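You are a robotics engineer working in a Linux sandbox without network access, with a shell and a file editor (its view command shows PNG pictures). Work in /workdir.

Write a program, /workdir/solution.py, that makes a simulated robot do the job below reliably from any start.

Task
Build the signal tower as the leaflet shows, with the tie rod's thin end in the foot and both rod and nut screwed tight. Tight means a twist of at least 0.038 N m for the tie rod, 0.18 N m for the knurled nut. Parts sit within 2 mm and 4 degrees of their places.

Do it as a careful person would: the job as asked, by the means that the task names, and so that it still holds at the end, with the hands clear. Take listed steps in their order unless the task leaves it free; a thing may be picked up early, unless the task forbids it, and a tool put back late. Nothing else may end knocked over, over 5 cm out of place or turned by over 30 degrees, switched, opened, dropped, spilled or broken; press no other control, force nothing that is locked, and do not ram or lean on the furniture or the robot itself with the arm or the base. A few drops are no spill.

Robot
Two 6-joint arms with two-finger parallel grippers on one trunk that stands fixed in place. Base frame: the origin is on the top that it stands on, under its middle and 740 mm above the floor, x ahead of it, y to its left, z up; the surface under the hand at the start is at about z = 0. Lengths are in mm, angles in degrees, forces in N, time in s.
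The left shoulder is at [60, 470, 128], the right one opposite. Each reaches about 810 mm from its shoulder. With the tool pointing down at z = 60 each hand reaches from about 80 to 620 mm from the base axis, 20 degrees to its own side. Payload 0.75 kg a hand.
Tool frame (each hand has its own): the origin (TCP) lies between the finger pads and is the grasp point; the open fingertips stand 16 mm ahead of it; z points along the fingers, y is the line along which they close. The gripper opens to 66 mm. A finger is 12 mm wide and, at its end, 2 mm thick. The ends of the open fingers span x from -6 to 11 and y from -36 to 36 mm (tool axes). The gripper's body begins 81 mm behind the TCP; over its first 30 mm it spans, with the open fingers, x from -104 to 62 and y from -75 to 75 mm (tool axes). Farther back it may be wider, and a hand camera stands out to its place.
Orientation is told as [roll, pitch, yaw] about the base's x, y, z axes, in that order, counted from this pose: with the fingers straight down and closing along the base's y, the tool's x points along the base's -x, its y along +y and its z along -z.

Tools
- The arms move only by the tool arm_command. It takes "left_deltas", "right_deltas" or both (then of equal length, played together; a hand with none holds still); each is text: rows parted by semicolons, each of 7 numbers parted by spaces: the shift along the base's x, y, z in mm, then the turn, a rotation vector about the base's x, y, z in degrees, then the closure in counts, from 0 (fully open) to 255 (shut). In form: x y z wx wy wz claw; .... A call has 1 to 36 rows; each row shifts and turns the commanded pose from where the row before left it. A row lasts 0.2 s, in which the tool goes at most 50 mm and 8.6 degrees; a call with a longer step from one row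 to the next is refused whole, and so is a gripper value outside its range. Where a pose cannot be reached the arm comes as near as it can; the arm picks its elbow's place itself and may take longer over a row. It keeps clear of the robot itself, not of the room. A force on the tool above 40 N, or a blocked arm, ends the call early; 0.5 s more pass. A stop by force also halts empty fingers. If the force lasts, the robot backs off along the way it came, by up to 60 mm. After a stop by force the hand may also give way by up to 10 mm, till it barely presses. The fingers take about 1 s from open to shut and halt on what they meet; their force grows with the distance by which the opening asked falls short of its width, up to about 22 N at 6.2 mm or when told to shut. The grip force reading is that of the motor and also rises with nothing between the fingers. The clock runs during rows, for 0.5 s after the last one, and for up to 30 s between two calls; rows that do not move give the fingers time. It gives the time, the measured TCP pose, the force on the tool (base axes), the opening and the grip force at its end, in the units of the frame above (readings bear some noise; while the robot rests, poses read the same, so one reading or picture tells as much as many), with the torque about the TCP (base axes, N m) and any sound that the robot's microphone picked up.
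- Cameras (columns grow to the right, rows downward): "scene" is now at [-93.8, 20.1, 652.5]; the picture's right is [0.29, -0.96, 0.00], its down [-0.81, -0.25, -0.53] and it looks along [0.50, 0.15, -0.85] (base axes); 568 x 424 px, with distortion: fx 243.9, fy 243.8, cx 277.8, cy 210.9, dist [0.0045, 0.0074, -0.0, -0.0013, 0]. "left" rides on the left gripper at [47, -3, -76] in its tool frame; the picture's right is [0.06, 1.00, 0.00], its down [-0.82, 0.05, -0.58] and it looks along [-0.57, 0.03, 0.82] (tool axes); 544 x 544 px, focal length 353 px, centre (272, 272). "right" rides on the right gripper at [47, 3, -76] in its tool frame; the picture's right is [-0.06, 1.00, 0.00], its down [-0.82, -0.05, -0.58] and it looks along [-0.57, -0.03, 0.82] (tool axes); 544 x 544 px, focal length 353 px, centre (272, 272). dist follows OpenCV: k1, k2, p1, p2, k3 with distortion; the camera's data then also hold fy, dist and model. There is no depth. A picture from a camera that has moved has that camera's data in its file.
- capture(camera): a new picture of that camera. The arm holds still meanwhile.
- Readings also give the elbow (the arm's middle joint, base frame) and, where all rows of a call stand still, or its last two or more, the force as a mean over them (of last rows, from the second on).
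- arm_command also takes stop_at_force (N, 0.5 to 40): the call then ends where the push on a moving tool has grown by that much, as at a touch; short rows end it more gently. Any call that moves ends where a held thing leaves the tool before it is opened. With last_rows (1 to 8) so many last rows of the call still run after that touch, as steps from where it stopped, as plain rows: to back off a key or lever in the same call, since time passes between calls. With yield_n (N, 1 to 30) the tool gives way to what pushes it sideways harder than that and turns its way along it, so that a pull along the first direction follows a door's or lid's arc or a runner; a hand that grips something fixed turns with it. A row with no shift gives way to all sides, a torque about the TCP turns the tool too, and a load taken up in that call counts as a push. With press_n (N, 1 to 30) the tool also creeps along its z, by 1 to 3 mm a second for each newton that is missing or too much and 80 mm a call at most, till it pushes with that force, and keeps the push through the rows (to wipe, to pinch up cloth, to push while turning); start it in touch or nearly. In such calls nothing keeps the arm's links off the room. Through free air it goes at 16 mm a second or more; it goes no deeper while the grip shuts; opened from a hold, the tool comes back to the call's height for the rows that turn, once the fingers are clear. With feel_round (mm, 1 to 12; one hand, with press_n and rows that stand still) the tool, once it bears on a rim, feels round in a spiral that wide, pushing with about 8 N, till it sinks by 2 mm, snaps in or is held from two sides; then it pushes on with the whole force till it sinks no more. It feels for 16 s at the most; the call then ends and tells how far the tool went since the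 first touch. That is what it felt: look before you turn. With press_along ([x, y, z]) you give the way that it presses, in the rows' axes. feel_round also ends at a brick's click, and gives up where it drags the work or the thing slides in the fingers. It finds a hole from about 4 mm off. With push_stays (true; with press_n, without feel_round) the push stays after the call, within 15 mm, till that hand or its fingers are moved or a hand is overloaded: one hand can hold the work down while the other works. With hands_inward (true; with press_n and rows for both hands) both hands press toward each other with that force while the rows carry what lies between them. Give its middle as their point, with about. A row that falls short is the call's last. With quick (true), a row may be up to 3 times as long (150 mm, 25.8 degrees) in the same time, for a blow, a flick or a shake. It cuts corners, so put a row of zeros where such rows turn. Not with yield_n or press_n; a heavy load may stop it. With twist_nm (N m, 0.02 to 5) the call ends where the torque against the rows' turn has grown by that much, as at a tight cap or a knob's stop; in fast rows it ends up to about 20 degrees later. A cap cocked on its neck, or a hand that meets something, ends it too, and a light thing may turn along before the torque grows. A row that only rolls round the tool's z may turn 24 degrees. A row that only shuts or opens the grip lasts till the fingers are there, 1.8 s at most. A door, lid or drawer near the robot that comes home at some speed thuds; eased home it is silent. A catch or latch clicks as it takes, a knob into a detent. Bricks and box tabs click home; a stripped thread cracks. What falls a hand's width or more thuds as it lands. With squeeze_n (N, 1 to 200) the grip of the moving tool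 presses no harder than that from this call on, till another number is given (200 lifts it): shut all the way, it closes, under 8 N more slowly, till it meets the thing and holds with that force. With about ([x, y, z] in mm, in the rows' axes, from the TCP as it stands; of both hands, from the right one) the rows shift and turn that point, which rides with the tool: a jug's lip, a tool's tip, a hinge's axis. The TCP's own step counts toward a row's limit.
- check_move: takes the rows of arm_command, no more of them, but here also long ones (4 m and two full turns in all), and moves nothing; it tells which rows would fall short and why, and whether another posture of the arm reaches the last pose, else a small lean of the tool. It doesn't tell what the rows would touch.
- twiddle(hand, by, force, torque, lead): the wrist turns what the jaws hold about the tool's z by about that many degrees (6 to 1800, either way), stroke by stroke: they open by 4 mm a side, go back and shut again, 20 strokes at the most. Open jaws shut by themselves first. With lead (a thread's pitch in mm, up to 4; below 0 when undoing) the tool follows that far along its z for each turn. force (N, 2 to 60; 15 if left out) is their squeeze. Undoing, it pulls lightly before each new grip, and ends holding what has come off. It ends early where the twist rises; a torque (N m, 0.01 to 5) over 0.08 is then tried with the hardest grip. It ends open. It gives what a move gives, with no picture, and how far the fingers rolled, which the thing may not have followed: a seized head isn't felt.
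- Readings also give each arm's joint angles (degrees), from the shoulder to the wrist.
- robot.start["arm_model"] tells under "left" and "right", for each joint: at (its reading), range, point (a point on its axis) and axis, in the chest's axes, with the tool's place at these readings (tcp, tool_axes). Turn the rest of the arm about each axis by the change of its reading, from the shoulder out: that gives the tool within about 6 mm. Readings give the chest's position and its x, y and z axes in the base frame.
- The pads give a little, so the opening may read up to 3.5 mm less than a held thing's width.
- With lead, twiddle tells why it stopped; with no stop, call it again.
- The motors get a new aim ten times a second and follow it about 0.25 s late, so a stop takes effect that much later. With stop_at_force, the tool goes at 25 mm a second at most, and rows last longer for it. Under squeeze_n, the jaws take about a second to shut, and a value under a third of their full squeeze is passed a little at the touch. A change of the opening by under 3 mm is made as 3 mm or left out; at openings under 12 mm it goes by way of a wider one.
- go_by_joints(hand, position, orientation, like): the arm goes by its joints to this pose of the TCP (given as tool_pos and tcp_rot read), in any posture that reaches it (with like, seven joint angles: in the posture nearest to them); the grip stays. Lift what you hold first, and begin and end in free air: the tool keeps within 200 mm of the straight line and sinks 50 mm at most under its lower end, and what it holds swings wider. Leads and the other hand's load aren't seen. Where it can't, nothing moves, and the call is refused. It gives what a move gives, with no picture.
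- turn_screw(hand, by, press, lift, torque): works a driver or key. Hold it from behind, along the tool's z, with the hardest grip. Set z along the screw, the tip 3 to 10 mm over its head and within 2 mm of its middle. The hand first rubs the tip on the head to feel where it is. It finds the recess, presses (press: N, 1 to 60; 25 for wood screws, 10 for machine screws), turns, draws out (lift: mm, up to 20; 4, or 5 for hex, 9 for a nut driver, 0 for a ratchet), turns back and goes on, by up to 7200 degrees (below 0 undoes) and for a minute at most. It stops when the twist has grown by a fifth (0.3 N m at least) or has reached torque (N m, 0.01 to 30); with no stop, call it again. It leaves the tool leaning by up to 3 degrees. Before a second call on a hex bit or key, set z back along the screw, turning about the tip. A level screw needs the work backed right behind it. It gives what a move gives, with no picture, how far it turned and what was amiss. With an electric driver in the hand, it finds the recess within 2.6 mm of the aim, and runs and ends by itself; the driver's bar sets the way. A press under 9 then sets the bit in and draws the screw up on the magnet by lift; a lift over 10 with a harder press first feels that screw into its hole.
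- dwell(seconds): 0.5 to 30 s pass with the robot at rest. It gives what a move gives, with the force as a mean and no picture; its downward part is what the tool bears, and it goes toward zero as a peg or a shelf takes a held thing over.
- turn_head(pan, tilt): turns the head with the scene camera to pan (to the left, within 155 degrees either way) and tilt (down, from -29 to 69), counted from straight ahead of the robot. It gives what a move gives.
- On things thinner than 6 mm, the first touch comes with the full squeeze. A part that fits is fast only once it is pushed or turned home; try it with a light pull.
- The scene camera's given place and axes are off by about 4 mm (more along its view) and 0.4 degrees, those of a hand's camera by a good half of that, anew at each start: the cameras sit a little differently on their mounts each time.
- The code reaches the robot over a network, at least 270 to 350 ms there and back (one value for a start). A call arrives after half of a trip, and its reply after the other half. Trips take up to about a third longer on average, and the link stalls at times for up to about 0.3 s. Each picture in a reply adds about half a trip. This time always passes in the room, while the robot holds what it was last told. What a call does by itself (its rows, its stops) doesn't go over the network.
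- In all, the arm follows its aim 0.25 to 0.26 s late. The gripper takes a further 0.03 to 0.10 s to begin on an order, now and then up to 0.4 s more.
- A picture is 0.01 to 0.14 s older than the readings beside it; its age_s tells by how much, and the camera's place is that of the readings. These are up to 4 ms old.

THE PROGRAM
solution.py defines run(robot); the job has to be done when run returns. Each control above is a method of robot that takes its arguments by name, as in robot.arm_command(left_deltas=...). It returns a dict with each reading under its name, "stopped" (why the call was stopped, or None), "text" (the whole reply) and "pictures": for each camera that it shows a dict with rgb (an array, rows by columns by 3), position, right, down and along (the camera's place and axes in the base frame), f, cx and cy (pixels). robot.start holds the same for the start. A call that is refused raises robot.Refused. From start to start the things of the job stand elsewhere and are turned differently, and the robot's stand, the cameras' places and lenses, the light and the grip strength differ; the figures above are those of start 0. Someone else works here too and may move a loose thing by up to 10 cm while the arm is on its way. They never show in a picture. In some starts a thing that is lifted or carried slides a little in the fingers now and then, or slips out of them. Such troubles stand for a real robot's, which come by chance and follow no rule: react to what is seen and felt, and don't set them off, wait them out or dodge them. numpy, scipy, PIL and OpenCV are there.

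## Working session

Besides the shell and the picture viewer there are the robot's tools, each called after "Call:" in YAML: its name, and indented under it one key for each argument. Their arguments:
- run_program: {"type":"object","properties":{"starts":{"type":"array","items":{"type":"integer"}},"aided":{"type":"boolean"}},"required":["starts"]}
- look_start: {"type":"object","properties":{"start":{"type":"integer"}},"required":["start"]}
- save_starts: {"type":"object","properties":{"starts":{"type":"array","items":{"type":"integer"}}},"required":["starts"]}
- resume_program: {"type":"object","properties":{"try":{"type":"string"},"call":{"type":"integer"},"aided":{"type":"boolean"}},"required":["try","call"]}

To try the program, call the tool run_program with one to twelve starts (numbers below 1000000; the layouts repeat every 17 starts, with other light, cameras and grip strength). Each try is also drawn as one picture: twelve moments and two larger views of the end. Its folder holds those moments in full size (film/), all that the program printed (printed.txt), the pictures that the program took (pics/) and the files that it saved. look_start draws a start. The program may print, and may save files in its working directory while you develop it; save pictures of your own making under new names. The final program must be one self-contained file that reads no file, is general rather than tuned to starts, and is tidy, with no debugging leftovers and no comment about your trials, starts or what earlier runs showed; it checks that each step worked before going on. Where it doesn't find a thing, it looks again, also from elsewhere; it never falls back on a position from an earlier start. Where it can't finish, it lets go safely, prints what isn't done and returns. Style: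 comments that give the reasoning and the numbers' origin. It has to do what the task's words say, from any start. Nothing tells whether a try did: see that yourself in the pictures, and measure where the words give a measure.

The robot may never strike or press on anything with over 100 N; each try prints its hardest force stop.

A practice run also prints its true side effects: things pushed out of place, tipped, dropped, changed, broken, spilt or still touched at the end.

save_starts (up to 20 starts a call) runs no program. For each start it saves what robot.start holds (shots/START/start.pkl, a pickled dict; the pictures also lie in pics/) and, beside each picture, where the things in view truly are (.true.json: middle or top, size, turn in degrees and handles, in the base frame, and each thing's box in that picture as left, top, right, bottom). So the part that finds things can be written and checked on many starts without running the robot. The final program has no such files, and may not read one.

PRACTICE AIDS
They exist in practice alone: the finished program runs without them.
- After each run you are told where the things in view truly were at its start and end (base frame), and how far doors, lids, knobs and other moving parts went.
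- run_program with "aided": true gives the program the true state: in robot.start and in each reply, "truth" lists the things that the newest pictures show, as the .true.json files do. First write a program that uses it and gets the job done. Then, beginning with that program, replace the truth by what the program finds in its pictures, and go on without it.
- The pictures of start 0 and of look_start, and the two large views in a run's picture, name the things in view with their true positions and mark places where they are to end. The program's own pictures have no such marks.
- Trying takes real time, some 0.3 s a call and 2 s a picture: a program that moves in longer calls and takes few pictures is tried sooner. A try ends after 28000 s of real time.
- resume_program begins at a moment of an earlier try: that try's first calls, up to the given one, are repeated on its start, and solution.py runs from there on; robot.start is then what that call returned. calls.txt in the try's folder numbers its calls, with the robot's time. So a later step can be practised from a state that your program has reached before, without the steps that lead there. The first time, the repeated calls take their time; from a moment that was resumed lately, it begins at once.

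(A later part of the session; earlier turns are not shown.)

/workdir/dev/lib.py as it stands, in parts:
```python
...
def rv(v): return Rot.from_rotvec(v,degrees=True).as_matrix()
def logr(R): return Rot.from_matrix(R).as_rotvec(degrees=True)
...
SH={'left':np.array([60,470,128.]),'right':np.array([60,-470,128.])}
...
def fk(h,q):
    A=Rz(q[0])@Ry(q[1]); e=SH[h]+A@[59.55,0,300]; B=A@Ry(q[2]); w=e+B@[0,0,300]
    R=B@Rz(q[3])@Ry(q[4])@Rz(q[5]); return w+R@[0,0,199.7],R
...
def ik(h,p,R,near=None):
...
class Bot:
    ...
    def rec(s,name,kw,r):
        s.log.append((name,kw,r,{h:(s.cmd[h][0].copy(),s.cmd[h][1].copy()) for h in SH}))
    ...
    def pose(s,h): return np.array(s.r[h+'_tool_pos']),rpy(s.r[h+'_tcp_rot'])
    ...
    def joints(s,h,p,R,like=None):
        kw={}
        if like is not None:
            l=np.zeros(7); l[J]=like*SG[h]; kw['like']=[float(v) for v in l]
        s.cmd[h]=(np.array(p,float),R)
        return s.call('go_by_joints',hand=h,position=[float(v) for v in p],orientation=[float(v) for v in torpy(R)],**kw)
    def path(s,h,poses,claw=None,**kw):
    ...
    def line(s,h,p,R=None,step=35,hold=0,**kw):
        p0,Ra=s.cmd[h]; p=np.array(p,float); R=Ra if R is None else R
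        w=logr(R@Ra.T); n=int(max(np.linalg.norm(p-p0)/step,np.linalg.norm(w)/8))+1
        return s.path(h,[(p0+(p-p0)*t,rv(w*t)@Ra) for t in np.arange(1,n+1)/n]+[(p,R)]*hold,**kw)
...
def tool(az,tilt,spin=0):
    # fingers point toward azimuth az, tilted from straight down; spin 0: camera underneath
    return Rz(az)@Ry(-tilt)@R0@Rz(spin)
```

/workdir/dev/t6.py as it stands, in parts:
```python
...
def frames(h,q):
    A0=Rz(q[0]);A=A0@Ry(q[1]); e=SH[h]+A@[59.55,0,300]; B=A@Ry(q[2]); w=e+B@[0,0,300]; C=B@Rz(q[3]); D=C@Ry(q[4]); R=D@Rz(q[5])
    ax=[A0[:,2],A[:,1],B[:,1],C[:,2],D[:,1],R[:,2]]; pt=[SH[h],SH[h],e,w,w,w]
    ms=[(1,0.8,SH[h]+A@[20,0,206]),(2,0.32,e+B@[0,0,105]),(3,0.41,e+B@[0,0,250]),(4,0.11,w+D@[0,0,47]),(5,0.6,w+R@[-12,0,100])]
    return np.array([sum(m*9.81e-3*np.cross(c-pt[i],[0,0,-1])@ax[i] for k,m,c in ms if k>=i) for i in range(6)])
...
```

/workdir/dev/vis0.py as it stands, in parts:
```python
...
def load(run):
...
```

View /workdir/start0/pics/000_scene.png

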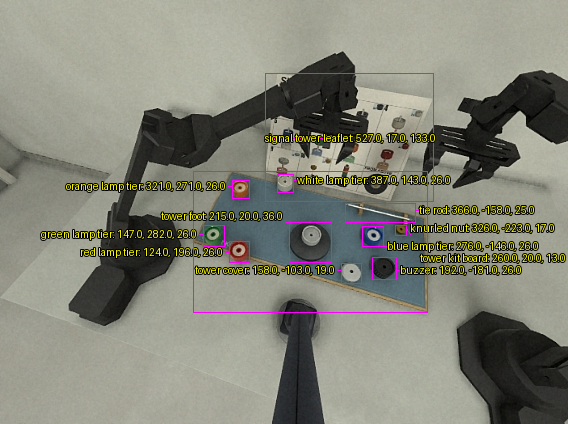

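```bash
cd /workdir; ls runs/002_start1/pics | head -50; cat dev/t6.py dev/t7.py; cat dev/mont.py; cat shots/0/pics/000_scene.true.json | head -60
```

```text
000_left.json
000_left.png
000_right.json
000_right.png
000_scene.json
000_scene.png
002_left.json
002_left.png
005_left.json
005_left.png
007_left.json
007_left.png
009_left.json
009_left.png
012_left.json
012_left.png
014_left.json
014_left.png
018_left.json
018_left.png
020_left.json
020_left.png
023_left.json
023_left.png
026_left.json
026_left.png
030_right.json
030_right.png
032_right.json
032_right.png
035_right.json
035_right.png
036_scene.json
036_scene.png
from vis0 import *
from scipy.optimize import least_squares
np.set_printoptions(precision=2,suppress=True,linewidth=200)
MP={'left':np.array([47.1,-2.85,-76.4]),'right':np.array([47.1,2.85,-76.4])}
def mc(h):
    s=1 if h=='left' else -1
    U,_,V=np.linalg.svd([[0.06*s,0.9982,0],[-0.8168,0.049*s,-0.5749],[-0.5738,0.0345*s,0.8183]]); return U@V
MC={h:mc(h) for h in SH}
def frames(h,q):
    A0=Rz(q[0]);A=A0@Ry(q[1]); e=SH[h]+A@[59.55,0,300]; B=A@Ry(q[2]); w=e+B@[0,0,300]; C=B@Rz(q[3]); D=C@Ry(q[4]); R=D@Rz(q[5])
    ax=[A0[:,2],A[:,1],B[:,1],C[:,2],D[:,1],R[:,2]]; pt=[SH[h],SH[h],e,w,w,w]
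    ms=[(1,0.8,SH[h]+A@[20,0,206]),(2,0.32,e+B@[0,0,105]),(3,0.41,e+B@[0,0,250]),(4,0.11,w+D@[0,0,47]),(5,0.6,w+R@[-12,0,100])]
    return np.array([sum(m*9.81e-3*np.cross(c-pt[i],[0,0,-1])@ax[i] for k,m,c in ms if k>=i) for i in range(6)])
def getrows(run,h,thr=0.7):
    things,B,shots=load(run); P=pickle.load(open(run+'/poses2.pkl','rb')); rows=[]
    for s,(p,C,fr,H) in zip(shots,P):
        if s['h']!=h or fr<thr: continue
        v=View(s['pic']); R=v.C.T@MC[h]; q=ik(h,v.p-R@MP[h],R,np.array(s['r'][h+'_joint angles'])[J]*SG[h])
        rows.append(dict(q=q,p=p,C=C,H=H,tau=frames(h,q),qc=ik(h,*s['cmd'],q)))
    return rows
def fit(h,rows,feat,nf):
    def res(x,raw=False):
        o=[]
        for r in rows:
            p,R=fk(h,r['q']+x[:6]+feat(r,x[12:])); cp=p+R@(MP[h]+x[6:9]); C=MC[h]@rv(x[9:12])@R.T
            e=np.r_[cp-r['p'],logr(C.T@r['C'])]
            o.append(e if raw else np.linalg.cholesky(np.linalg.inv(np.linalg.inv(r['H'])*.5+np.diag([.3,.3,.3,.05,.05,.05])**2)).T@e)
        return np.array(o) if raw else np.r_[np.ravel(o),x[6:9]/3,x[9:12]/.3,x[12:]/3]
    s=least_squares(res,np.zeros(12+nf),loss='soft_l1'); return s.x,res(s.x,True),s.cost
if __name__=='__main__':
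  for run in ('runs/006_start1','runs/006_start13'):
    for h in SH:
        rows=getrows(run,h); print(run,h,len(rows))
        for name,feat,nf in (('none',lambda r,x:0,0),('compl',lambda r,x:np.r_[0,x*r['tau'][1:5],0],4),
              ('compl+back',lambda r,x:np.r_[0,x[:4]*r['tau'][1:5],0]+x[4:]*np.clip(r['q']-r['qc']-[0,.9,.5,0,0,0],-.5,.5),10),
              ('compl+scale',lambda r,x:np.r_[0,x[:4]*r['tau'][1:5],0]+x[4:]*(r['q']-[0,20,80,0,70,0])/100,10),
              ('compl+sign',lambda r,x:np.r_[0,x[:4]*r['tau'][1:5],0]+np.r_[0,0,0,x[4:]*np.tanh(r['tau'][3:5]/0.03),0],6)):
            x,e,c=fit(h,rows,feat,nf); print('  %-12s'%name,'%.0f'%c,'rms',np.sqrt((e**2).mean(0)),'off',x[:6],'mount',x[6:12],x[12:])
from t6 import *
def chain(h,q,E):
    p=SH[h].copy(); R=np.eye(3)
    L=[np.zeros(3),np.zeros(3),np.array([59.55,0,300]),np.array([0,0,300.]),np.zeros(3),np.zeros(3),np.array([0,0,199.7])+MP[h]]
    F=[Rz,Ry,Ry,Rz,Ry,Rz,lambda a:np.eye(3)]; q=np.r_[q,0]
    for i in range(7):
        p=p+R@(L[i]+E[i,:3]); R=R@rv(E[i,3:])@F[i](q[i])
    return p,MC[h]@R.T
names=[f'{i}{c}' for i in range(7) for c in ('x','y','z','rx','ry','rz')]
sets=[]
for run,h in (('runs/006_start1','left'),('runs/006_start13','left'),('runs/006_start13','right'),('runs/006_start1','right')):
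    rows=getrows(run,h,0.75)
    sets.append((h,rows))
def lin(h,rows,x0):
    def res(x):
        o=[]
        for r in rows:
            cp,C=chain(h,r['q'],x.reshape(7,6)); o.append(np.r_[cp-r['p'],logr(C.T@r['C'])])
        return np.array(o)
    r0=res(x0); Jm=np.stack([(res(x0+d*1e-3)-r0)/1e-3 for d in np.eye(42)],-1)
    ex=[]
    for j,k in enumerate(['0rz','1ry','2ry','3rz','4ry','5rz']):
        c=Jm[...,names.index(k)]
        ex.append(c*np.array([r['tau'][j] for r in rows])[:,None]); ex.append(c*np.array([r['q'][j]/57.3 for r in rows])[:,None]); ex.append(c*np.array([np.clip(r['q']-r['qc']-[0,.9,.5,0,0,0],-.4,.4)[j] for r in rows])[:,None])
    Jm=np.concatenate([Jm,np.stack(ex,-1)],-1)
    W=np.array([np.linalg.cholesky(np.linalg.inv(np.linalg.inv(r['H'])*.5+np.diag([.3,.3,.3,.03,.03,.03])**2)).T for r in rows])
    return r0-Jm[...,:42]@x0,Jm,W
base=['0rz','1ry','2ry','3rz','4ry','5rz','6x','6y','6z','6rx','6ry','6rz']
N=names+[f'{a}{j}' for j in range(6) for a in ('tau','scale','back')]
def solve(Ls,sel):
    tot=0;out=[]
    for r0,Jm,W in Ls:
        i=[N.index(s) for s in sel]; A=(W@Jm[...,i]).reshape(-1,len(i)); y=-(W@r0[...,None]).ravel()
        x=np.linalg.solve(A.T@A+np.eye(len(i))*0.02,A.T@y); tot+=((A@x-y)**2).sum(); out.append((x,np.sqrt(((r0+Jm[...,i]@x)**2).mean(0))))
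    return tot,out
Ls=[lin(h,rows,np.zeros(42)) for h,rows in sets]
X=[]
for x,_ in solve(Ls,base)[1]:
    x0=np.zeros(42); x0[[N.index(s) for s in base]]=x; X.append(x0)
Ls=[lin(h,rows,x0) for (h,rows),x0 in zip(sets,X)]
sel=list(base); print(solve(Ls,sel)[0])
for it in range(7):
    c=sorted((solve(Ls,sel+[n])[0],n) for n in N if n not in sel); sel.append(c[0][1]); print([(round(a),b) for a,b in c[:5]])
    if it in(2,3,6):
        for x,e in solve(Ls,sel)[1]: print('   ',x,e)
import sys, cv2, numpy as np, glob, os
def mont(files,out,cols=3,rot=False,scale=1.0,label=True):
    ims=[]
    for f in files:
        im=cv2.imread(f) if isinstance(f,str) else f
        if rot and im.shape[0]==544: im=im[::-1,::-1].copy()
        if scale!=1: im=cv2.resize(im,None,fx=scale,fy=scale,interpolation=cv2.INTER_AREA if scale<1 else cv2.INTER_CUBIC)
        if label and isinstance(f,str): cv2.putText(im,os.path.basename(f),(4,14),0,0.5,(0,255,255),1)
        ims.append(im)
    h=max(i.shape[0] for i in ims); w=max(i.shape[1] for i in ims)
    rows=(len(ims)+cols-1)//cols
    M=np.zeros((rows*h,cols*w,3),np.uint8)
    for k,i in enumerate(ims): M[k//cols*h:k//cols*h+i.shape[0],k%cols*w:k%cols*w+i.shape[1]]=i
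    cv2.imwrite(out,M)
if __name__=='__main__':
    a=sys.argv[1:]; mont(a[4:],a[0],int(a[1]),a[2]=='r',float(a[3]))
{"time_s": 0.0, "things": [{"name": "buzzer", "centre": [192.0, -181.0, 26.0], "size": [50.0, 50.0, 33.0], "yaw": 104.0, "tilt": 0, "foot_top_z": [9.0, 42.0], "box": [372, 257, 396, 279]}, {"name": "white lamp tier", "centre": [387.0, 143.0, 26.0], "size": [50.0, 50.0, 33.0], "yaw": 0.0, "tilt": 0, "foot_top_z": [9.0, 42.0], "box": [277, 174, 293, 192]}, {"name": "blue lamp tier", "centre": [276.0, -146.0, 26.0], "size": [50.0, 50.0, 33.0], "yaw": -109.0, "tilt": 0, "foot_top_z": [9.0, 42.0], "box": [362, 226, 383, 246]}, {"name": "green lamp tier", "centre": [147.0, 282.0, 26.0], "size": [50.0, 50.0, 33.0], "yaw": 152.0, "tilt": 0, "foot_top_z": [9.0, 42.0], "box": [203, 225, 224, 246]}, {"name": "orange lamp tier", "centre": [321.0, 271.0, 26.0], "size": [50.0, 50.0, 33.0], "yaw": -134.0, "tilt": 0, "foot_top_z": [9.0, 42.0], "box": [232, 180, 249, 198]}, {"name": "red lamp tier", "centre": [124.0, 196.0, 26.0], "size": [50.0, 50.0, 33.0], "yaw": 111.0, "tilt": 0, "foot_top_z": [9.0, 42.0], "box": [229, 241, 249, 262]}, {"name": "tower cover", "centre": [158.0, -103.0, 19.0], "size": [50.0, 50.0, 19.0], "yaw": -56.0, "tilt": 0, "foot_top_z": [9.0, 28.0], "box": [341, 263, 361, 283]}, {"name": "tie rod", "centre": [366.0, -158.0, 25.0], "size": [8.0, 8.0, 204.0], "yaw": 0.0, "tilt": 90, "foot_top_z": [20.0, 30.0], "box": [345, 203, 415, 222]}, {"name": "knurled nut", "centre": [326.0, -223.0, 17.0], "size": [26.0, 26.0, 16.0], "yaw": 97.0, "tilt": 0, "foot_top_z": [9.0, 25.0], "box": [395, 225, 406, 235]}, {"name": "signal tower leaflet", "centre": [527.0, 17.0, 133.0], "size": [420.0, 193.0, 265.0], "yaw": -90.0, "tilt": 0, "foot_top_z": [0.0, 265.0], "box":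 [265, 73, 433, 201]}, {"name": "tower kit board", "centre": [260.0, 20.0, 13.0], "size": [640.0, 280.0, 25.0], "yaw": -90.0, "tilt": 0, "foot_top_z": [0.0, 25.0], "box": [193, 171, 427, 312]}, {"name": "tower foot", "centre": [215.0, 20.0, 36.0], "size": [116.0, 116.0, 54.0], "yaw": -90.0, "tilt": 0, "foot_top_z": [9.0, 63.0], "box": [289, 222, 331, 262]}]}
```

```bash
cd /workdir; python3 dev/mont.py /tmp/m.png 3 r 0.9 runs/002_start1/pics/0{02,05,07,12,14,20}_left.png runs/002_start1/pics/0{30,32,35}_right.png
```

```text
(no output)
```

View /tmp/m.png

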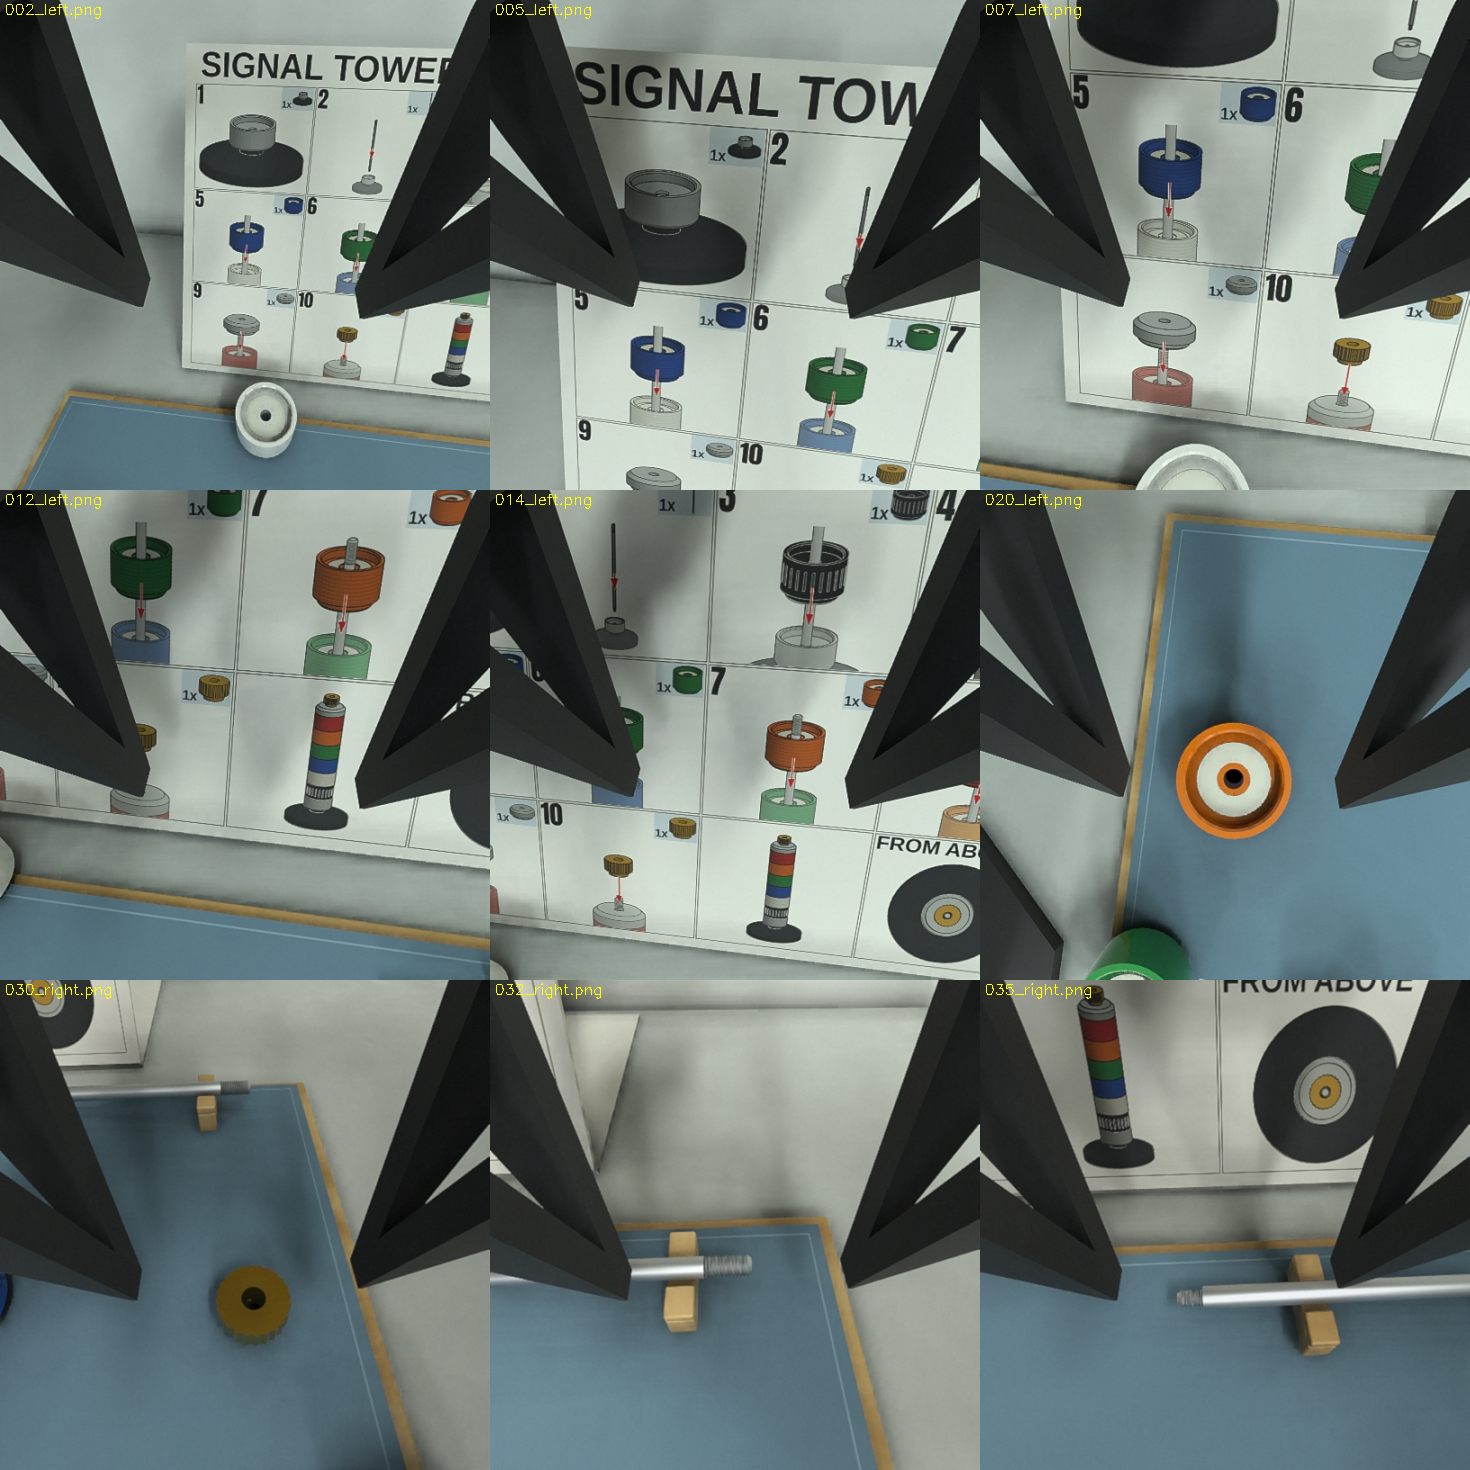

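```bash
cd /workdir; head -c 1500 runs/006_start1/calls.txt; cat runs/006_start1/pics/005*.json 2>/dev/null| head -c 900; ls runs/006_start1/pics | head; cat > dev/t8.py <<'E'
from t6 import *
D=[]
for run in ('runs/006_start1','runs/006_start13'):
    L=pickle.load(open(run+'/log.pkl','rb'))
    for h in SH:
        prev=None; rows=[]
        for name,kw,r,cmd in L:
            if name=='arm_command' and h+'_deltas' in kw:
                q=ik(h,np.array(r[h+'_tool_pos']),rpy(r[h+'_tcp_rot']),np.array(r[h+'_joint angles'])[J]*SG[h]); qc=ik(h,*cmd[h],q)
                if prev is not None: rows.append((q,qc,qc-prev,frames(h,q)))
                prev=qc
        q,qc,d,tau=[np.array(x) for x in zip(*rows)]
        print(run,h,len(q))
        for j in range(6):
            k=np.abs(d[:,j])>3; s=np.sign(d[k,j]); e=(q-qc)[k,j]
            for A,n in ((np.c_[s,tau[k,j],1+0*s],'s tau 1'),(np.c_[s,tau[k,j],1+0*s,s*np.abs(tau[k,j])],'+s|tau|')):
                x=np.linalg.lstsq(A,e,rcond=None)[0]; print('  ',j+1,n,x,'rms %.3f'%np.std(e-A@x),'tau',np.array([tau[:,j].min(),tau[:,j].max()]),end='')
            print()
E
python3 dev/t8.py
```

```text
1 1.3 s go_by_joints
2 3.0 s go_by_joints
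3 3.4 s capture
4 7.9 s arm_command
5 8.3 s capture
6 12.6 s arm_command
7 13.0 s capture
8 15.9 s arm_command
9 16.3 s capture
10 24.6 s arm_command
11 31.9 s arm_command
12 32.3 s capture
13 40.7 s arm_command
14 48.7 s arm_command
15 50.7 s arm_command
16 51.1 s capture
17 56.2 s arm_command
18 56.6 s capture
19 64.3 s arm_command
20 64.7 s capture
21 73.0 s arm_command
22 77.7 s arm_command
23 78.1 s capture
24 79.9 s arm_command
25 80.5 s capture
26 86.4 s arm_command
27 86.8 s capture
28 92.2 s arm_command
29 92.5 s capture
30 100.9 s arm_command
31 109.0 s arm_command
32 111.1 s arm_command
33 111.6 s capture
34 113.8 s arm_command
35 114.3 s capture
36 122.6 s arm_command
37 128.1 s arm_command
38 128.5 s capture
39 136.8 s arm_command
40 138.7 s arm_command
41 139.2 s capture
42 147.5 s arm_command
43 153.4 s arm_command
44 153.8 s capture
45 156.7 s arm_command
46 157.1 s capture
47 165.4 s arm_command
48 172.5 s arm_command
49 172.9 s capture
50 181.2 s arm_command
51 189.3 s arm_command
52 191.4 s arm_command
53 191.8 s capture
54 200.2 s arm_command
55 207.2 s arm_command
56 207.6 s capture
57 215.9 s arm_command
58 223.5 s arm_command
59 224.0 s capture
60 226.4 s arm_command
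61 226.8 s capture
62 229.9 s arm_command
63 230.4 s capture
64 238.7 s arm_command
65 240.8 s arm_command
66 241.2 s capture
67 244.4 s arm_command
68 244.8 s capture
69 247.5 s arm_command
70 247.8 s capture
71 250.3 s go_by_joints
72 258.5 s arm_{"position": [253.5, 303.5, 202.1], "right": [0.9723, -0.2327, -0.0241], "down": [-0.1249, -0.6035, 0.7875], "along": [-0.1979, -0.7626, -0.6158], "f": 353.3, "cx": 272.0, "cy": 272.0, "age_s": 0.092}000_left.json
000_left.png
000_right.json
000_right.png
000_scene.json
000_scene.png
003_scene.json
003_scene.png
005_left.json
005_left.png
runs/006_start1 left 40
   1 s tau 1 [-0.36  0.   -0.08] rms 0.220 tau [0. 0.]   1 +s|tau| [-0.36  0.   -0.08  0.  ] rms 0.220 tau [0. 0.]
   2 s tau 1 [-0.63  0.21 -0.28] rms 0.223 tau [0.78 8.08]   2 +s|tau| [-0.14  0.17 -0.   -0.08] rms 0.192 tau [0.78 8.08]
   3 s tau 1 [-0.46  0.37 -0.75] rms 0.379 tau [2.9 3.7]   3 +s|tau| [ 2.52  0.74 -2.05 -0.86] rms 0.347 tau [2.9 3.7]
   4 s tau 1 [-0.2   1.58  0.03] rms 0.192 tau [-0.32  0.37]   4 +s|tau| [-0.22  1.71  0.03  0.24] rms 0.191 tau [-0.32  0.37]
   5 s tau 1 [-0.04  0.3   0.1 ] rms 0.315 tau [-0.18  0.29]   5 +s|tau| [ 0.01  0.32  0.08 -0.4 ] rms 0.313 tau [-0.18  0.29]
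   6 s tau 1 [-0.38 11.9  -0.03] rms 0.243 tau [-0.02  0.02]   6 +s|tau| [-0.36 13.87 -0.03 -3.67] rms 0.243 tau [-0.02  0.02]
runs/006_start1 right 43
   1 s tau 1 [-0.28  0.   -0.06] rms 0.146 tau [0. 0.]   1 +s|tau| [-0.28  0.   -0.06  0.  ] rms 0.146 tau [0. 0.]
   2 s tau 1 [-0.56  0.07  0.31] rms 0.242 tau [2.4  7.87]   2 +s|tau| [-0.11  0.07  0.33 -0.08] rms 0.215 tau [2.4  7.87]
   3 s tau 1 [-0.33  1.   -2.59] rms 0.384 tau [2.84 3.7 ]   3 +s|tau| [-1.4   0.87 -2.13  0.31] rms 0.381 tau [2.84 3.7 ]
   4 s tau 1 [-0.17  1.36  0.04] rms 0.161 tau [-0.43  0.18]   4 +s|tau| [-0.13  1.33  0.05 -0.23] rms 0.159 tau [-0.43  0.18]
   5 s tau 1 [-0.02 -0.3   0.02] rms 0.264 tau [-0.28  0.3 ]   5 +s|tau| [-0.06 -0.23  0.02  0.4 ] rms 0.262 tau [-0.28  0.3 ]
   6 s tau 1 [-0.38 -0.66 -0.15] rms 0.193 tau [-0.04  0.03]   6 +s|tau| [-0.35 -0.96 -0.14 -2.49] rms 0.190 tau [-0.04  0.03]
runs/006_start13 left 44
   1 s tau 1 [-0.32  0.   -0.12] rms 0.126 tau [0. 0.]   1 +s|tau| [-0.32  0.   -0.12  0.  ] rms 0.126 tau [0. 0.]
   2 s tau 1 [-0.71  0.21 -0.26] rms 0.273 tau [-0.28  7.76]   2 +s|tau| [-0.16  0.17  0.06 -0.09] rms 0.253 tau [-0.28  7.76]
   3 s tau 1 [-0.62 -0.72  3.01] rms 0.435 tau [3.09 3.69]   3 +s|tau| [-5.14 -1.31  5.06  1.31] rms 0.405 tau [3.09 3.69]
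   4 s tau 1 [-0.1   1.36  0.08] rms 0.162 tau [-0.36  0.4 ]   4 +s|tau| [-0.15  1.9   0.07  0.79] rms 0.157 tau [-0.36  0.4 ]
   5 s tau 1 [-0.11  0.51 -0.03] rms 0.317 tau [-0.25  0.27]   5 +s|tau| [-0.11  0.51 -0.03 -0.02] rms 0.317 tau [-0.25  0.27]
   6 s tau 1 [-0.45  8.02 -0.19] rms 0.187 tau [-0.02  0.03]   6 +s|tau| [-0.43  8.63 -0.19 -3.16] rms 0.186 tau [-0.02  0.03]
runs/006_start13 right 32
   1 s tau 1 [-0.26  0.    0.12] rms 0.157 tau [0. 0.]   1 +s|tau| [-0.26  0.    0.12  0.  ] rms 0.157 tau [0. 0.]
   2 s tau 1 [-0.69  0.28 -0.54] rms 0.341 tau [2.87 8.95]   2 +s|tau| [-1.2   0.31 -0.82  0.07] rms 0.332 tau [2.87 8.95]
   3 s tau 1 [-0.31  0.18 -0.45] rms 0.533 tau [3.01 3.8 ]   3 +s|tau| [ 3.82  0.95 -3.17 -1.19] rms 0.509 tau [3.01 3.8 ]
   4 s tau 1 [-0.22  1.    0.03] rms 0.265 tau [-0.43  0.39]   4 +s|tau| [-0.15  0.86  0.05 -0.44] rms 0.262 tau [-0.43  0.39]
   5 s tau 1 [-0.04  1.5   0.11] rms 0.297 tau [-0.23  0.35]   5 +s|tau| [-0.18  1.98  0.1   1.36] rms 0.276 tau [-0.23  0.35]
   6 s tau 1 [-0.29 -9.85 -0.01] rms 0.313 tau [-0.02  0.04]   6 +s|tau| [ -0.35 -12.36   0.    10.4 ] rms 0.300 tau [-0.02  0.04]
```

```bash
cd /workdir; ls runs/003_start1 runs/004_start1; head -c 5000 runs/004_start1/printed.txt
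```

```text
runs/003_start1:
calls.txt
film
film.png
log.pkl
pics
printed.txt
solution.py

runs/004_start1:
calls.txt
film
film.png
log.pkl
pics
printed.txt
solution.py
 t 2.4 q-qc [ 0.32  0.28  1.25 -0.36 -0.13  0.54] dp [-0.1  3.9 -8.6] F [-2.6, 6.2, -2.2]
dwell t 3.8 q-qc [ 0.32  0.34  1.12 -0.36 -0.07  0.44] dp [ 0.   3.6 -8.4] F [-0.9, 4.7, -2.3]
dwell t 5.2 q-qc [ 0.31  0.38  1.04 -0.36 -0.03  0.43] dp [ 0.   3.4 -8.3] F [-1.4, 4.1, -2.1]
dwell t 6.6 q-qc [ 0.33  0.38  0.99 -0.39 -0.07  0.45] dp [ 0.1  3.1 -8. ] F [-1.7, 3.7, -2.3]
dwell t 8.0 q-qc [ 0.32  0.42  0.92 -0.39 -0.03  0.44] dp [ 0.1  2.9 -7.9] F [-1.3, 4.0, -1.6]
dwell t 9.4 q-qc [ 0.27  0.41  0.91 -0.3  -0.05  0.39] dp [ 0.1  2.8 -7.8] F [-1.1, 4.4, -1.3]
dwell t 10.8 q-qc [ 0.26  0.45  0.83 -0.3  -0.01  0.38] dp [ 0.1  2.6 -7.7] F [-0.9, 3.7, -1.2]
dwell t 12.2 q-qc [ 0.24  0.43  0.85 -0.3  -0.02  0.35] dp [-0.1  2.6 -7.7] F [-0.4, 3.0, -1.0]
dwell t 13.6 q-qc [ 0.25  0.39  0.92 -0.33 -0.13  0.36] dp [-0.1  2.5 -7.7] F [-1.0, 2.9, -0.4]
dwell t 17.5 q-qc [ 0.22  0.44  0.83 -0.33 -0.09  0.44] dp [-0.2  2.2 -7.6] F [-0.7, 2.0, 0.6]
dwell t 21.4 q-qc [ 0.22  0.5   0.71 -0.33 -0.04  0.44] dp [-0.1  1.9 -7.5] F [0.0, 0.7, -0.3]
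dwell t 25.3 q-qc [ 0.21  0.54  0.66 -0.33 -0.02  0.43] dp [-0.1  1.7 -7.5] F [-0.7, 1.9, 0.0]
dwell t 29.2 q-qc [ 0.2   0.55  0.64 -0.33 -0.02  0.41] dp [-0.2  1.6 -7.5] F [-0.5, 1.1, -0.7]
zero t 30.2 q-qc [ 0.2   0.55  0.64 -0.33 -0.02  0.41] dp [-0.2  1.6 -7.5] F [0.1, 1.8, -0.1]
zero t 31.4 q-qc [ 0.19  0.57  0.63 -0.33 -0.03  0.41] dp [-0.2  1.5 -7.6] F [-0.1, 2.1, -0.4]
zero t 32.4 q-qc [ 0.19  0.57  0.63 -0.33 -0.03  0.41] dp [-0.2  1.5 -7.6] F [-0.8, 1.1, 0.2]
zero t 33.5 q-qc [ 0.19  0.57  0.63 -0.33 -0.03  0.41] dp [-0.2  1.5 -7.6] F [-0.4, 1.0, -0.9]
zero t 34.6 q-qc [ 0.19  0.59  0.6  -0.33 -0.02  0.4 ] dp [-0.2  1.4 -7.6] F [0.4, 2.1, 0.2]
zero t 35.7 q-qc [ 0.19  0.59  0.6  -0.33 -0.02  0.4 ] dp [-0.2  1.4 -7.6] F [-0.1, 1.9, 0.6]
zero t 36.8 q-qc [ 0.19  0.59  0.6  -0.33 -0.02  0.4 ] dp [-0.2  1.4 -7.6] F [-0.4, 1.2, 0.1]
zero t 37.9 q-qc [ 0.19  0.59  0.62 -0.33 -0.04  0.4 ] dp [-0.2  1.4 -7.7] F [-1.2, 0.7, -0.4]
zero t 39.0 q-qc [ 0.17  0.63  0.57 -0.33 -0.02  0.28] dp [-0.3  1.2 -7.7] F [0.2, 0.7, 0.4]
zero t 40.1 q-qc [ 0.11  0.6   0.62 -0.24 -0.07  0.22] dp [-0.4  1.2 -7.7] F [-0.1, 0.1, 0.5]
zero t 41.2 q-qc [ 0.11  0.6   0.62 -0.24 -0.07  0.22] dp [-0.4  1.2 -7.7] F [-0.2, 0.4, 0.3]
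zero t 42.4 q-qc [ 0.11  0.6   0.62 -0.24 -0.07  0.22] dp [-0.4  1.2 -7.7] F [-0.4, -0.1, -0.1]
zero10 t 45.5 q-qc [ 0.11  0.62  0.61 -0.24 -0.08  0.22] dp [-0.4  1.1 -7.8] F [-0.1, 0.9, -0.1]
zero10 t 48.6 q-qc [ 0.11  0.62  0.61 -0.24 -0.08  0.22] dp [-0.4  1.1 -7.8] F [-0.2, 1.5, 0.4]
zero10 t 51.8 q-qc [ 0.11  0.62  0.62 -0.24 -0.1   0.22] dp [-0.4  1.1 -7.9] F [0.3, 0.2, -0.3]
zero10 t 54.9 q-qc [ 0.1   0.64  0.6  -0.24 -0.09  0.21] dp [-0.4  1.  -7.9] F [0.0, 1.0, 1.5]
other t 56.1 q-qc [ 0.09  0.63  0.62 -0.24 -0.11  0.2 ] dp [-0.5  1.  -8. ] F [0.6, 0.8, -0.6]
other t 57.2 q-qc [ 0.09  0.63  0.62 -0.24 -0.11  0.2 ] dp [-0.5  1.  -8. ] F [0.2, 0.5, 0.7]
other t 58.3 q-qc [ 0.09  0.63  0.62 -0.24 -0.11  0.2 ] dp [-0.5  1.  -8. ] F [0.7, 0.8, 0.3]
other t 59.4 q-qc [ 0.09  0.63  0.62 -0.24 -0.11  0.2 ] dp [-0.5  1.  -8. ] F [0.3, 0.7, -0.1]
other t 60.5 q-qc [ 0.09  0.63  0.62 -0.24 -0.11  0.2 ] dp [-0.5  1.  -8. ] F [-0.8, 0.6, 1.1]
other t 61.6 q-qc [ 0.09  0.63  0.62 -0.24 -0.11  0.2 ] dp [-0.5  1.  -8. ] F [-1.1, 0.4, 0.2]
x.5 t 62.9 q-qc [ 0.03  0.6   0.69 -0.24 -0.15  0.14] dp [-1.   1.  -8.1] F [-0.5, 0.2, 0.0]
x.5 t 64.0 q-qc [-0.03  0.56  0.74 -0.24 -0.16  0.08] dp [-1.5  1.  -8.1] F [-0.8, 0.4, 0.8]
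x.5 t 65.1 q-qc [-0.09  0.58  0.71 -0.21 -0.06  0.02] dp [-1.9  1.1 -8.1] F [-1.0, 0.0, -0.7]
x.5 t 66.2 q-qc [-0.14  0.56  0.75 -0.21 -0.07 -0.03] dp [-2.3  1.1 -8.1] F [-1.5, 1.1, 0.3]
x.5 t 67.3 q-qc [-0.19  0.53  0.79 -0.21 -0.08 -0.08] dp [-2.7  1.1 -8.1] F [-1.2, 0.7, -0.3]
x.5 t 68.5 q-qc [-0.24  0.5   0.83 -0.21 -0.09 -0.13] dp [-3.1  1.1 -8.1] F [-1.1, 0.9, -0.7]
x.5 t 69.5 q-qc [-0.21  0.52  0.83 -0.21 -0.12 -0.2 ] dp [-2.8  1.1 -8.3] F [-1.6, 2.9, -1.5]
x.5 t 70.7 q-qc [-0.19  0.46  0.9  -0.26  0.01 -0.07] dp [-3.1  1.8 -8.1] F [-0.9, 3.2, -2.5]
x.5 t 71.9 q-qc [-0.24  0.45  0.89 -0.27  0.03 -0.23] dp [-3.5  1.7 -8. ] F [-1.0, 3.4, -1.5]
x.5 t 73.0 q-qc [-0.26  0.36  1.   -0.3  -0.09 -0.25] dp [-3.8  1.7 -7.9] F [-2.2, 2.2, -1.3]
x.5 t 74.0 q-qc [-0.2   0.43  0.9  -0.26  0.04 -0.08] dp [-3.2  1.9 -7.9] F [-1.9, 5.3, -3.0]
x.5 t 75.2 q-qc [-0.22  0.36  0.98 -0.29 -0.07 -0.11] dp [-3.5  1.8 -7.8] F [-1.6, 5.3, -2.1]
z-1 t 76.4 q-qc [-0.24  0.35  0.77 -0.23  0.02 -0.13] dp [-3.3  1.4 -6.7] F [-1.5, 3.1, -0.6]
z-1 t 77.5 q-qc [-0.23  0.36  0.58 -0.23  0.21 -0.12] dp [-3.2  1.4 -5.7] F [-1.7, 3.2, -0.8]
z-1 t 78.6 q-qc [-0.19  0.38  0.39 -0.3   0.18 -0.08] dp [-2.9  0.7 -4.9] F [-1.1, 0.8, 0.6]
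z-1 t 79.7 q-qc [-0.21  0.4   0.19 -0.24  0.24 -0.1 ] dp [-2.6  0.2 -4. ] F [-1.0, 0.4, 1.6]
z-1 t 80.9 q-qc [-0.19  0.47  0.06 -0.12  0.04 -0.09] dp [-1.7 -0.8 -3.9] F [0.1, 0.9, 2.1]
z-1 t 82.1 q-qc [-0.16  0.46  0.1  -0.08  0.11 -0.06] dp [-1.5 -0.3 -4. ] F [0.4, -0.3, 1.3]
```

```bash
cd /workdir; cat > solution.py <<'E'
import sys; sys.path.insert(0,'/workdir/dev')
from lib import *
from t6 import frames
np.set_printoptions(precision=2,suppress=True,linewidth=160)
def run(robot):
    b=Bot(robot); out=[]
    try: body(b,out)
    finally: pickle.dump(out,open('id.pkl','wb'))
def qm(b,h): return ik(h,*b.pose(h),b.q(h))
def send(b,Q):
    kw={}
    for h in Q:
        rows=[]; p0,Ra=b.cmd[h]
        for q in Q[h]:
            p,R=fk(h,q); d=np.round(p-p0,3); w=np.round(logr(R@Ra.T),4)
            rows.append(' '.join('%.4f'%v for v in [*d,*w])+' 0'); p0=p0+d; Ra=rv(w)@Ra
        b.cmd[h]=(p0,Ra); kw[h+'_deltas']=';'.join(rows)
    return b.robot.arm_command(**kw)
def body(b,out):
    rng=np.random.default_rng(2)
    for (p,az,tilt,spin) in (([230,130,290],-40,46,180),([230,130,110],-40,46,180),([230,90,265],-90,0,0),([250,250,120],-20,46,180)):
        qd={}
        for h in SH:
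            s=1 if h=='left' else -1
            P=np.array(p)*[1,s,1.]; R=tool(az*s,tilt,spin); qd[h]=ik(h,P,R)
        for h in SH: b.joints(h,*fk(h,qd[h]),like=qd[h])
        print(qd)
        for k in range(45):
            Q={}; rec={}
            for h in SH:
                q=qm(b,h); tau=frames(h,q)
                sag=np.array([0,0.17*tau[1],0.17*tau[2],1.4*tau[3],1.0*tau[4],0]); f=np.array([.3,.15+.08*tau[1],.5,.2,.15,.35])
                d=rng.normal(size=6)*rng.choice([0.1,0.3,1.0])-0.2*(q-qd[h])
                qc0=ik(h,*b.cmd[h],q)
                Q[h]=[q+d*t-sag+f*np.sign(d) for t in (0.33,0.67,1,1)]
                rec[h]=dict(q0=q,qc0=qc0,d=d,qc=Q[h][-1],tau=tau)
            b.r=send(b,Q)
            for h in SH: rec[h]['q']=qm(b,h); rec[h]['qr']=b.q(h); rec[h]['F']=b.r[h+'_wrist_force']
            if k%5==4:
                b.r=b.robot.dwell(seconds=1)
                for h in SH: rec[h]['q2']=qm(b,h)
            out.append(rec)
E
python3 - <<'E'
import sys; sys.path.insert(0,'/workdir/dev')
from lib import *
for (p,az,tilt,spin) in (([230,130,290],-40,46,180),([230,130,110],-40,46,180),([230,90,265],-90,0,0),([250,250,120],-20,46,180)):
    print(ik('left',np.array(p,float),tool(az,tilt,spin)).round(0))
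E
```

```text
[-76. -20. 110.  32.  54. 133.]
[-76.  -8. 136.  66.  28.  90.]
[-66.  12.  67.   0. 101.  24.]
[-72. -24. 148.  60.  41.  86.]
```

Call:
run_program:
  starts: [6]
  aided: true

```text
start 6: the program crashed; ended at 195 s after 114 calls; force stops 0; side effects: none; picture: runs/007_start6/film.png
truly, at the start (base frame, mm): buzzer middle [151.0, -256.0, 21.0], turned 173.0 degrees; white lamp tier middle [321.0, -101.0, 26.0], turned 69.0 degrees; blue lamp tier middle [372.0, 72.0, 26.0], turned 107.0 degrees; green lamp tier middle [149.0, 244.0, 21.0], turned 117.0 degrees; orange lamp tier middle [411.0, 362.0, 18.0], turned 89.0 degrees; red lamp tier middle [202.0, 143.0, 26.0], turned -54.0 degrees; tower cover middle [186.0, -147.0, 19.0], turned 35.0 degrees; tie rod middle [416.0, -158.0, 25.0], turned 0.0 degrees; knurled nut middle [302.0, -310.0, 10.0], turned -160.0 degrees; tower foot middle [265.0, 20.0, 36.0], turned -90.0 degrees; tower kit board middle [310.0, 20.0, 13.0], turned -90.0 degrees; signal tower leaflet middle [575.0, 22.0, 133.0], turned -89.0 degrees
truly, at the end (base frame, mm): buzzer middle [151.0, -256.0, 21.0], turned 173.0 degrees; white lamp tier middle [321.0, -101.0, 26.0], turned 69.0 degrees; blue lamp tier middle [372.0, 72.0, 26.0], turned 107.0 degrees; green lamp tier middle [149.0, 244.0, 21.0], turned 117.0 degrees; orange lamp tier middle [411.0, 362.0, 18.0], turned 89.0 degrees; red lamp tier middle [202.0, 143.0, 26.0], turned -54.0 degrees; tower cover middle [186.0, -147.0, 19.0], turned 35.0 degrees; tie rod middle [416.0, -158.0, 25.0], turned 0.0 degrees; tower foot middle [265.0, 20.0, 36.0], turned -90.0 degrees; tower kit board middle [310.0, 20.0, 13.0], turned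 -90.0 degrees; signal tower leaflet middle [575.0, 22.0, 133.0], turned -89.0 degrees
{'left': array([-76.39, -19.72, 110.06,  31.69,  54.33, 133.09]), 'right': array([  76.39,  -19.72,  110.06,  -31.69,   54.33, -133.09])}
{'left': array([-76.39,  -7.79, 135.76,  65.85,  27.89,  89.78]), 'right': array([ 76.39,  -7.79, 135.76, -65.85,  27.89, -89.78])}
Traceback (most recent call last):
  File "solution.py", line 7, in run
    try: body(b,out)
         ~~~~^^^^^^^
  File "solution.py", line 26, in body
    for h in SH: b.joints(h,*fk(h,qd[h]),like=qd[h])
                 ~~~~~~~~^^^^^^^^^^^^^^^^^^^^^^^^^^^
  File "/workdir/dev/lib.py", line 51, in joints
    return s.call('go_by_joints',hand=h,position=[float(v) for v in p],orientation=[float(v) for v in torpy(R)],**kw)
           ~~~~~~^^^^^^^^^^^^^^^^^^^^^^^^^^^^^^^^^^^^^^^^^^^^^^^^^^^^^^^^^^^^^^^^^^^^^^^^^^^^^^^^^^^^^^^^^^^^^^^^^^^^
  File "/workdir/dev/lib.py", line 38, in call
    r=getattr(s.robot,name)(**kw)
Refused: it found no way there; nothing moved
```

```bash
cd /workdir; cat > dev/t9.py <<'E'
from t6 import *
import matplotlib; matplotlib.use('Agg'); import matplotlib.pyplot as plt
O=pickle.load(open('runs/007_start6/id.pkl','rb'))
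fig,ax=plt.subplots(4,6,figsize=(20,12))
for a,h in enumerate(SH):
    g=lambda k:np.array([o[h][k] for o in O])
    q0,q,qc,qc0,d=g('q0'),g('q'),g('qc'),g('qc0'),g('d')
    for j in range(6):
        ax[2*a,j].scatter((q-q0)[:,j],(q-qc)[:,j],c=np.arange(len(q))//45,cmap='coolwarm',s=10); ax[2*a,j].grid(); ax[2*a,j].set_xlim(-1.5,1.5); ax[2*a,j].set_title(f'{h} {j+1}: q-qc vs moved')
        ax[2*a+1,j].scatter(d[:,j],(q-q0-d)[:,j],c=np.arange(len(q))//45,cmap='coolwarm',s=10); ax[2*a+1,j].grid(); ax[2*a+1,j].set_xlim(-1.5,1.5)
    print(h,'dwell change',np.array([o[h]['q2']-o[h]['q'] for o in O if 'q2' in o[h]]).std(0),'read-ik',(g('qr')-q).mean(0),(g('qr')-q).std(0), g('tau')[0],g('tau')[-1])
plt.tight_layout(); plt.savefig('/tmp/p.png',dpi=80)
E
python3 dev/t9.py
```

```text
Traceback (most recent call last):
  File "/workdir/dev/t9.py", line 2, in <module>
    import matplotlib; matplotlib.use('Agg'); import matplotlib.pyplot as plt
    ^^^^^^^^^^^^^^^^^
ModuleNotFoundError: No module named 'matplotlib'
```

```bash
cd /workdir; cat > dev/plot.py <<'E'
import numpy as np, cv2
COL=[(200,60,0),(0,0,220),(0,150,0),(0,140,255),(160,0,160),(120,120,0),(0,0,0)]
def panel(x,y,c=None,title='',xl=None,yl=None,w=260,h=230,line=False):
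    im=np.full((h,w,3),255,'u1'); x=np.asarray(x,float); y=np.asarray(y,float)
    xl=xl or (x.min()-1e-6,x.max()+1e-6); yl=yl or (y.min()-1e-6,y.max()+1e-6)
    X=lambda v:int(34+(v-xl[0])/(xl[1]-xl[0])*(w-40)); Y=lambda v:int(h-16-(v-yl[0])/(yl[1]-yl[0])*(h-34))
    for l,ax in ((xl,0),(yl,1)):
        s=10**np.floor(np.log10((l[1]-l[0])/2)); s=s if (l[1]-l[0])/s<7 else s*2 if (l[1]-l[0])/s<13 else s*5
        for v in np.arange(np.ceil(l[0]/s)*s,l[1],s):
            col=(150,)*3 if abs(v)<1e-9 else (225,)*3
            if ax: cv2.line(im,(34,Y(v)),(w-6,Y(v)),col); cv2.putText(im,'%.4g'%round(v,6),(0,Y(v)+3),0,.33,(0,0,0))
            else: cv2.line(im,(X(v),18),(X(v),h-16),col); cv2.putText(im,'%.4g'%round(v,6),(X(v)-8,h-4),0,.33,(0,0,0))
    for i in range(len(x)):
        col=COL[0 if c is None else int(c[i])%7]; cv2.circle(im,(X(x[i]),Y(y[i])),2,col,-1)
        if line and i and (c is None or c[i]==c[i-1]): cv2.line(im,(X(x[i-1]),Y(y[i-1])),(X(x[i]),Y(y[i])),col)
    cv2.putText(im,title,(36,12),0,.42,(0,0,0)); return im
def grid(P,cols,out='/tmp/p.png'):
    P=P+[np.zeros_like(P[0])]*(-len(P)%cols); cv2.imwrite(out,np.vstack([np.hstack(P[i:i+cols]) for i in range(0,len(P),cols)]))
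E
cat > dev/t9.py <<'E'
from t6 import *
from plot import *
O=pickle.load(open('runs/007_start6/id.pkl','rb')); P=[]
for a,h in enumerate(SH):
    g=lambda k:np.array([o[h][k] for o in O])
    q0,q,qc,qc0,d=g('q0'),g('q'),g('qc'),g('qc0'),g('d'); c=np.arange(len(q))//45
    P+=[panel((q-q0)[:,j],(q-qc)[:,j],c,f'{h} {j+1}: q-qc vs moved',xl=(-1.5,1.5)) for j in range(6)]
    P+=[panel(d[:,j],(q-q0-d)[:,j],c,'err vs d',xl=(-1.5,1.5)) for j in range(6)]
    print(h,'dwell change',np.array([o[h]['q2']-o[h]['q'] for o in O if 'q2' in o[h]]).std(0),'read-ik',(g('qr')-q).mean(0),(g('qr')-q).std(0), g('tau')[0],g('tau')[-1])
grid(P,6)
E
python3 dev/t9.py
```

```text
left dwell change [0.08 0.03 0.06 0.18 0.07 0.18] read-ik [-0.02 -0.01  0.02  0.08 -0.   -0.03] [0.04 0.04 0.05 0.09 0.06 0.1 ] [ 0.    2.81  3.74 -0.24  0.27 -0.  ] [ 0.    3.47  3.09 -0.19  0.   -0.  ]
right dwell change [0.05 0.05 0.07 0.15 0.09 0.14] read-ik [ 0.02 -0.01  0.02 -0.1  -0.01  0.05] [0.05 0.04 0.04 0.09 0.06 0.1 ] [0.   2.81 3.74 0.24 0.27 0.  ] [ 0.    3.19  3.01  0.2  -0.01  0.  ]
```

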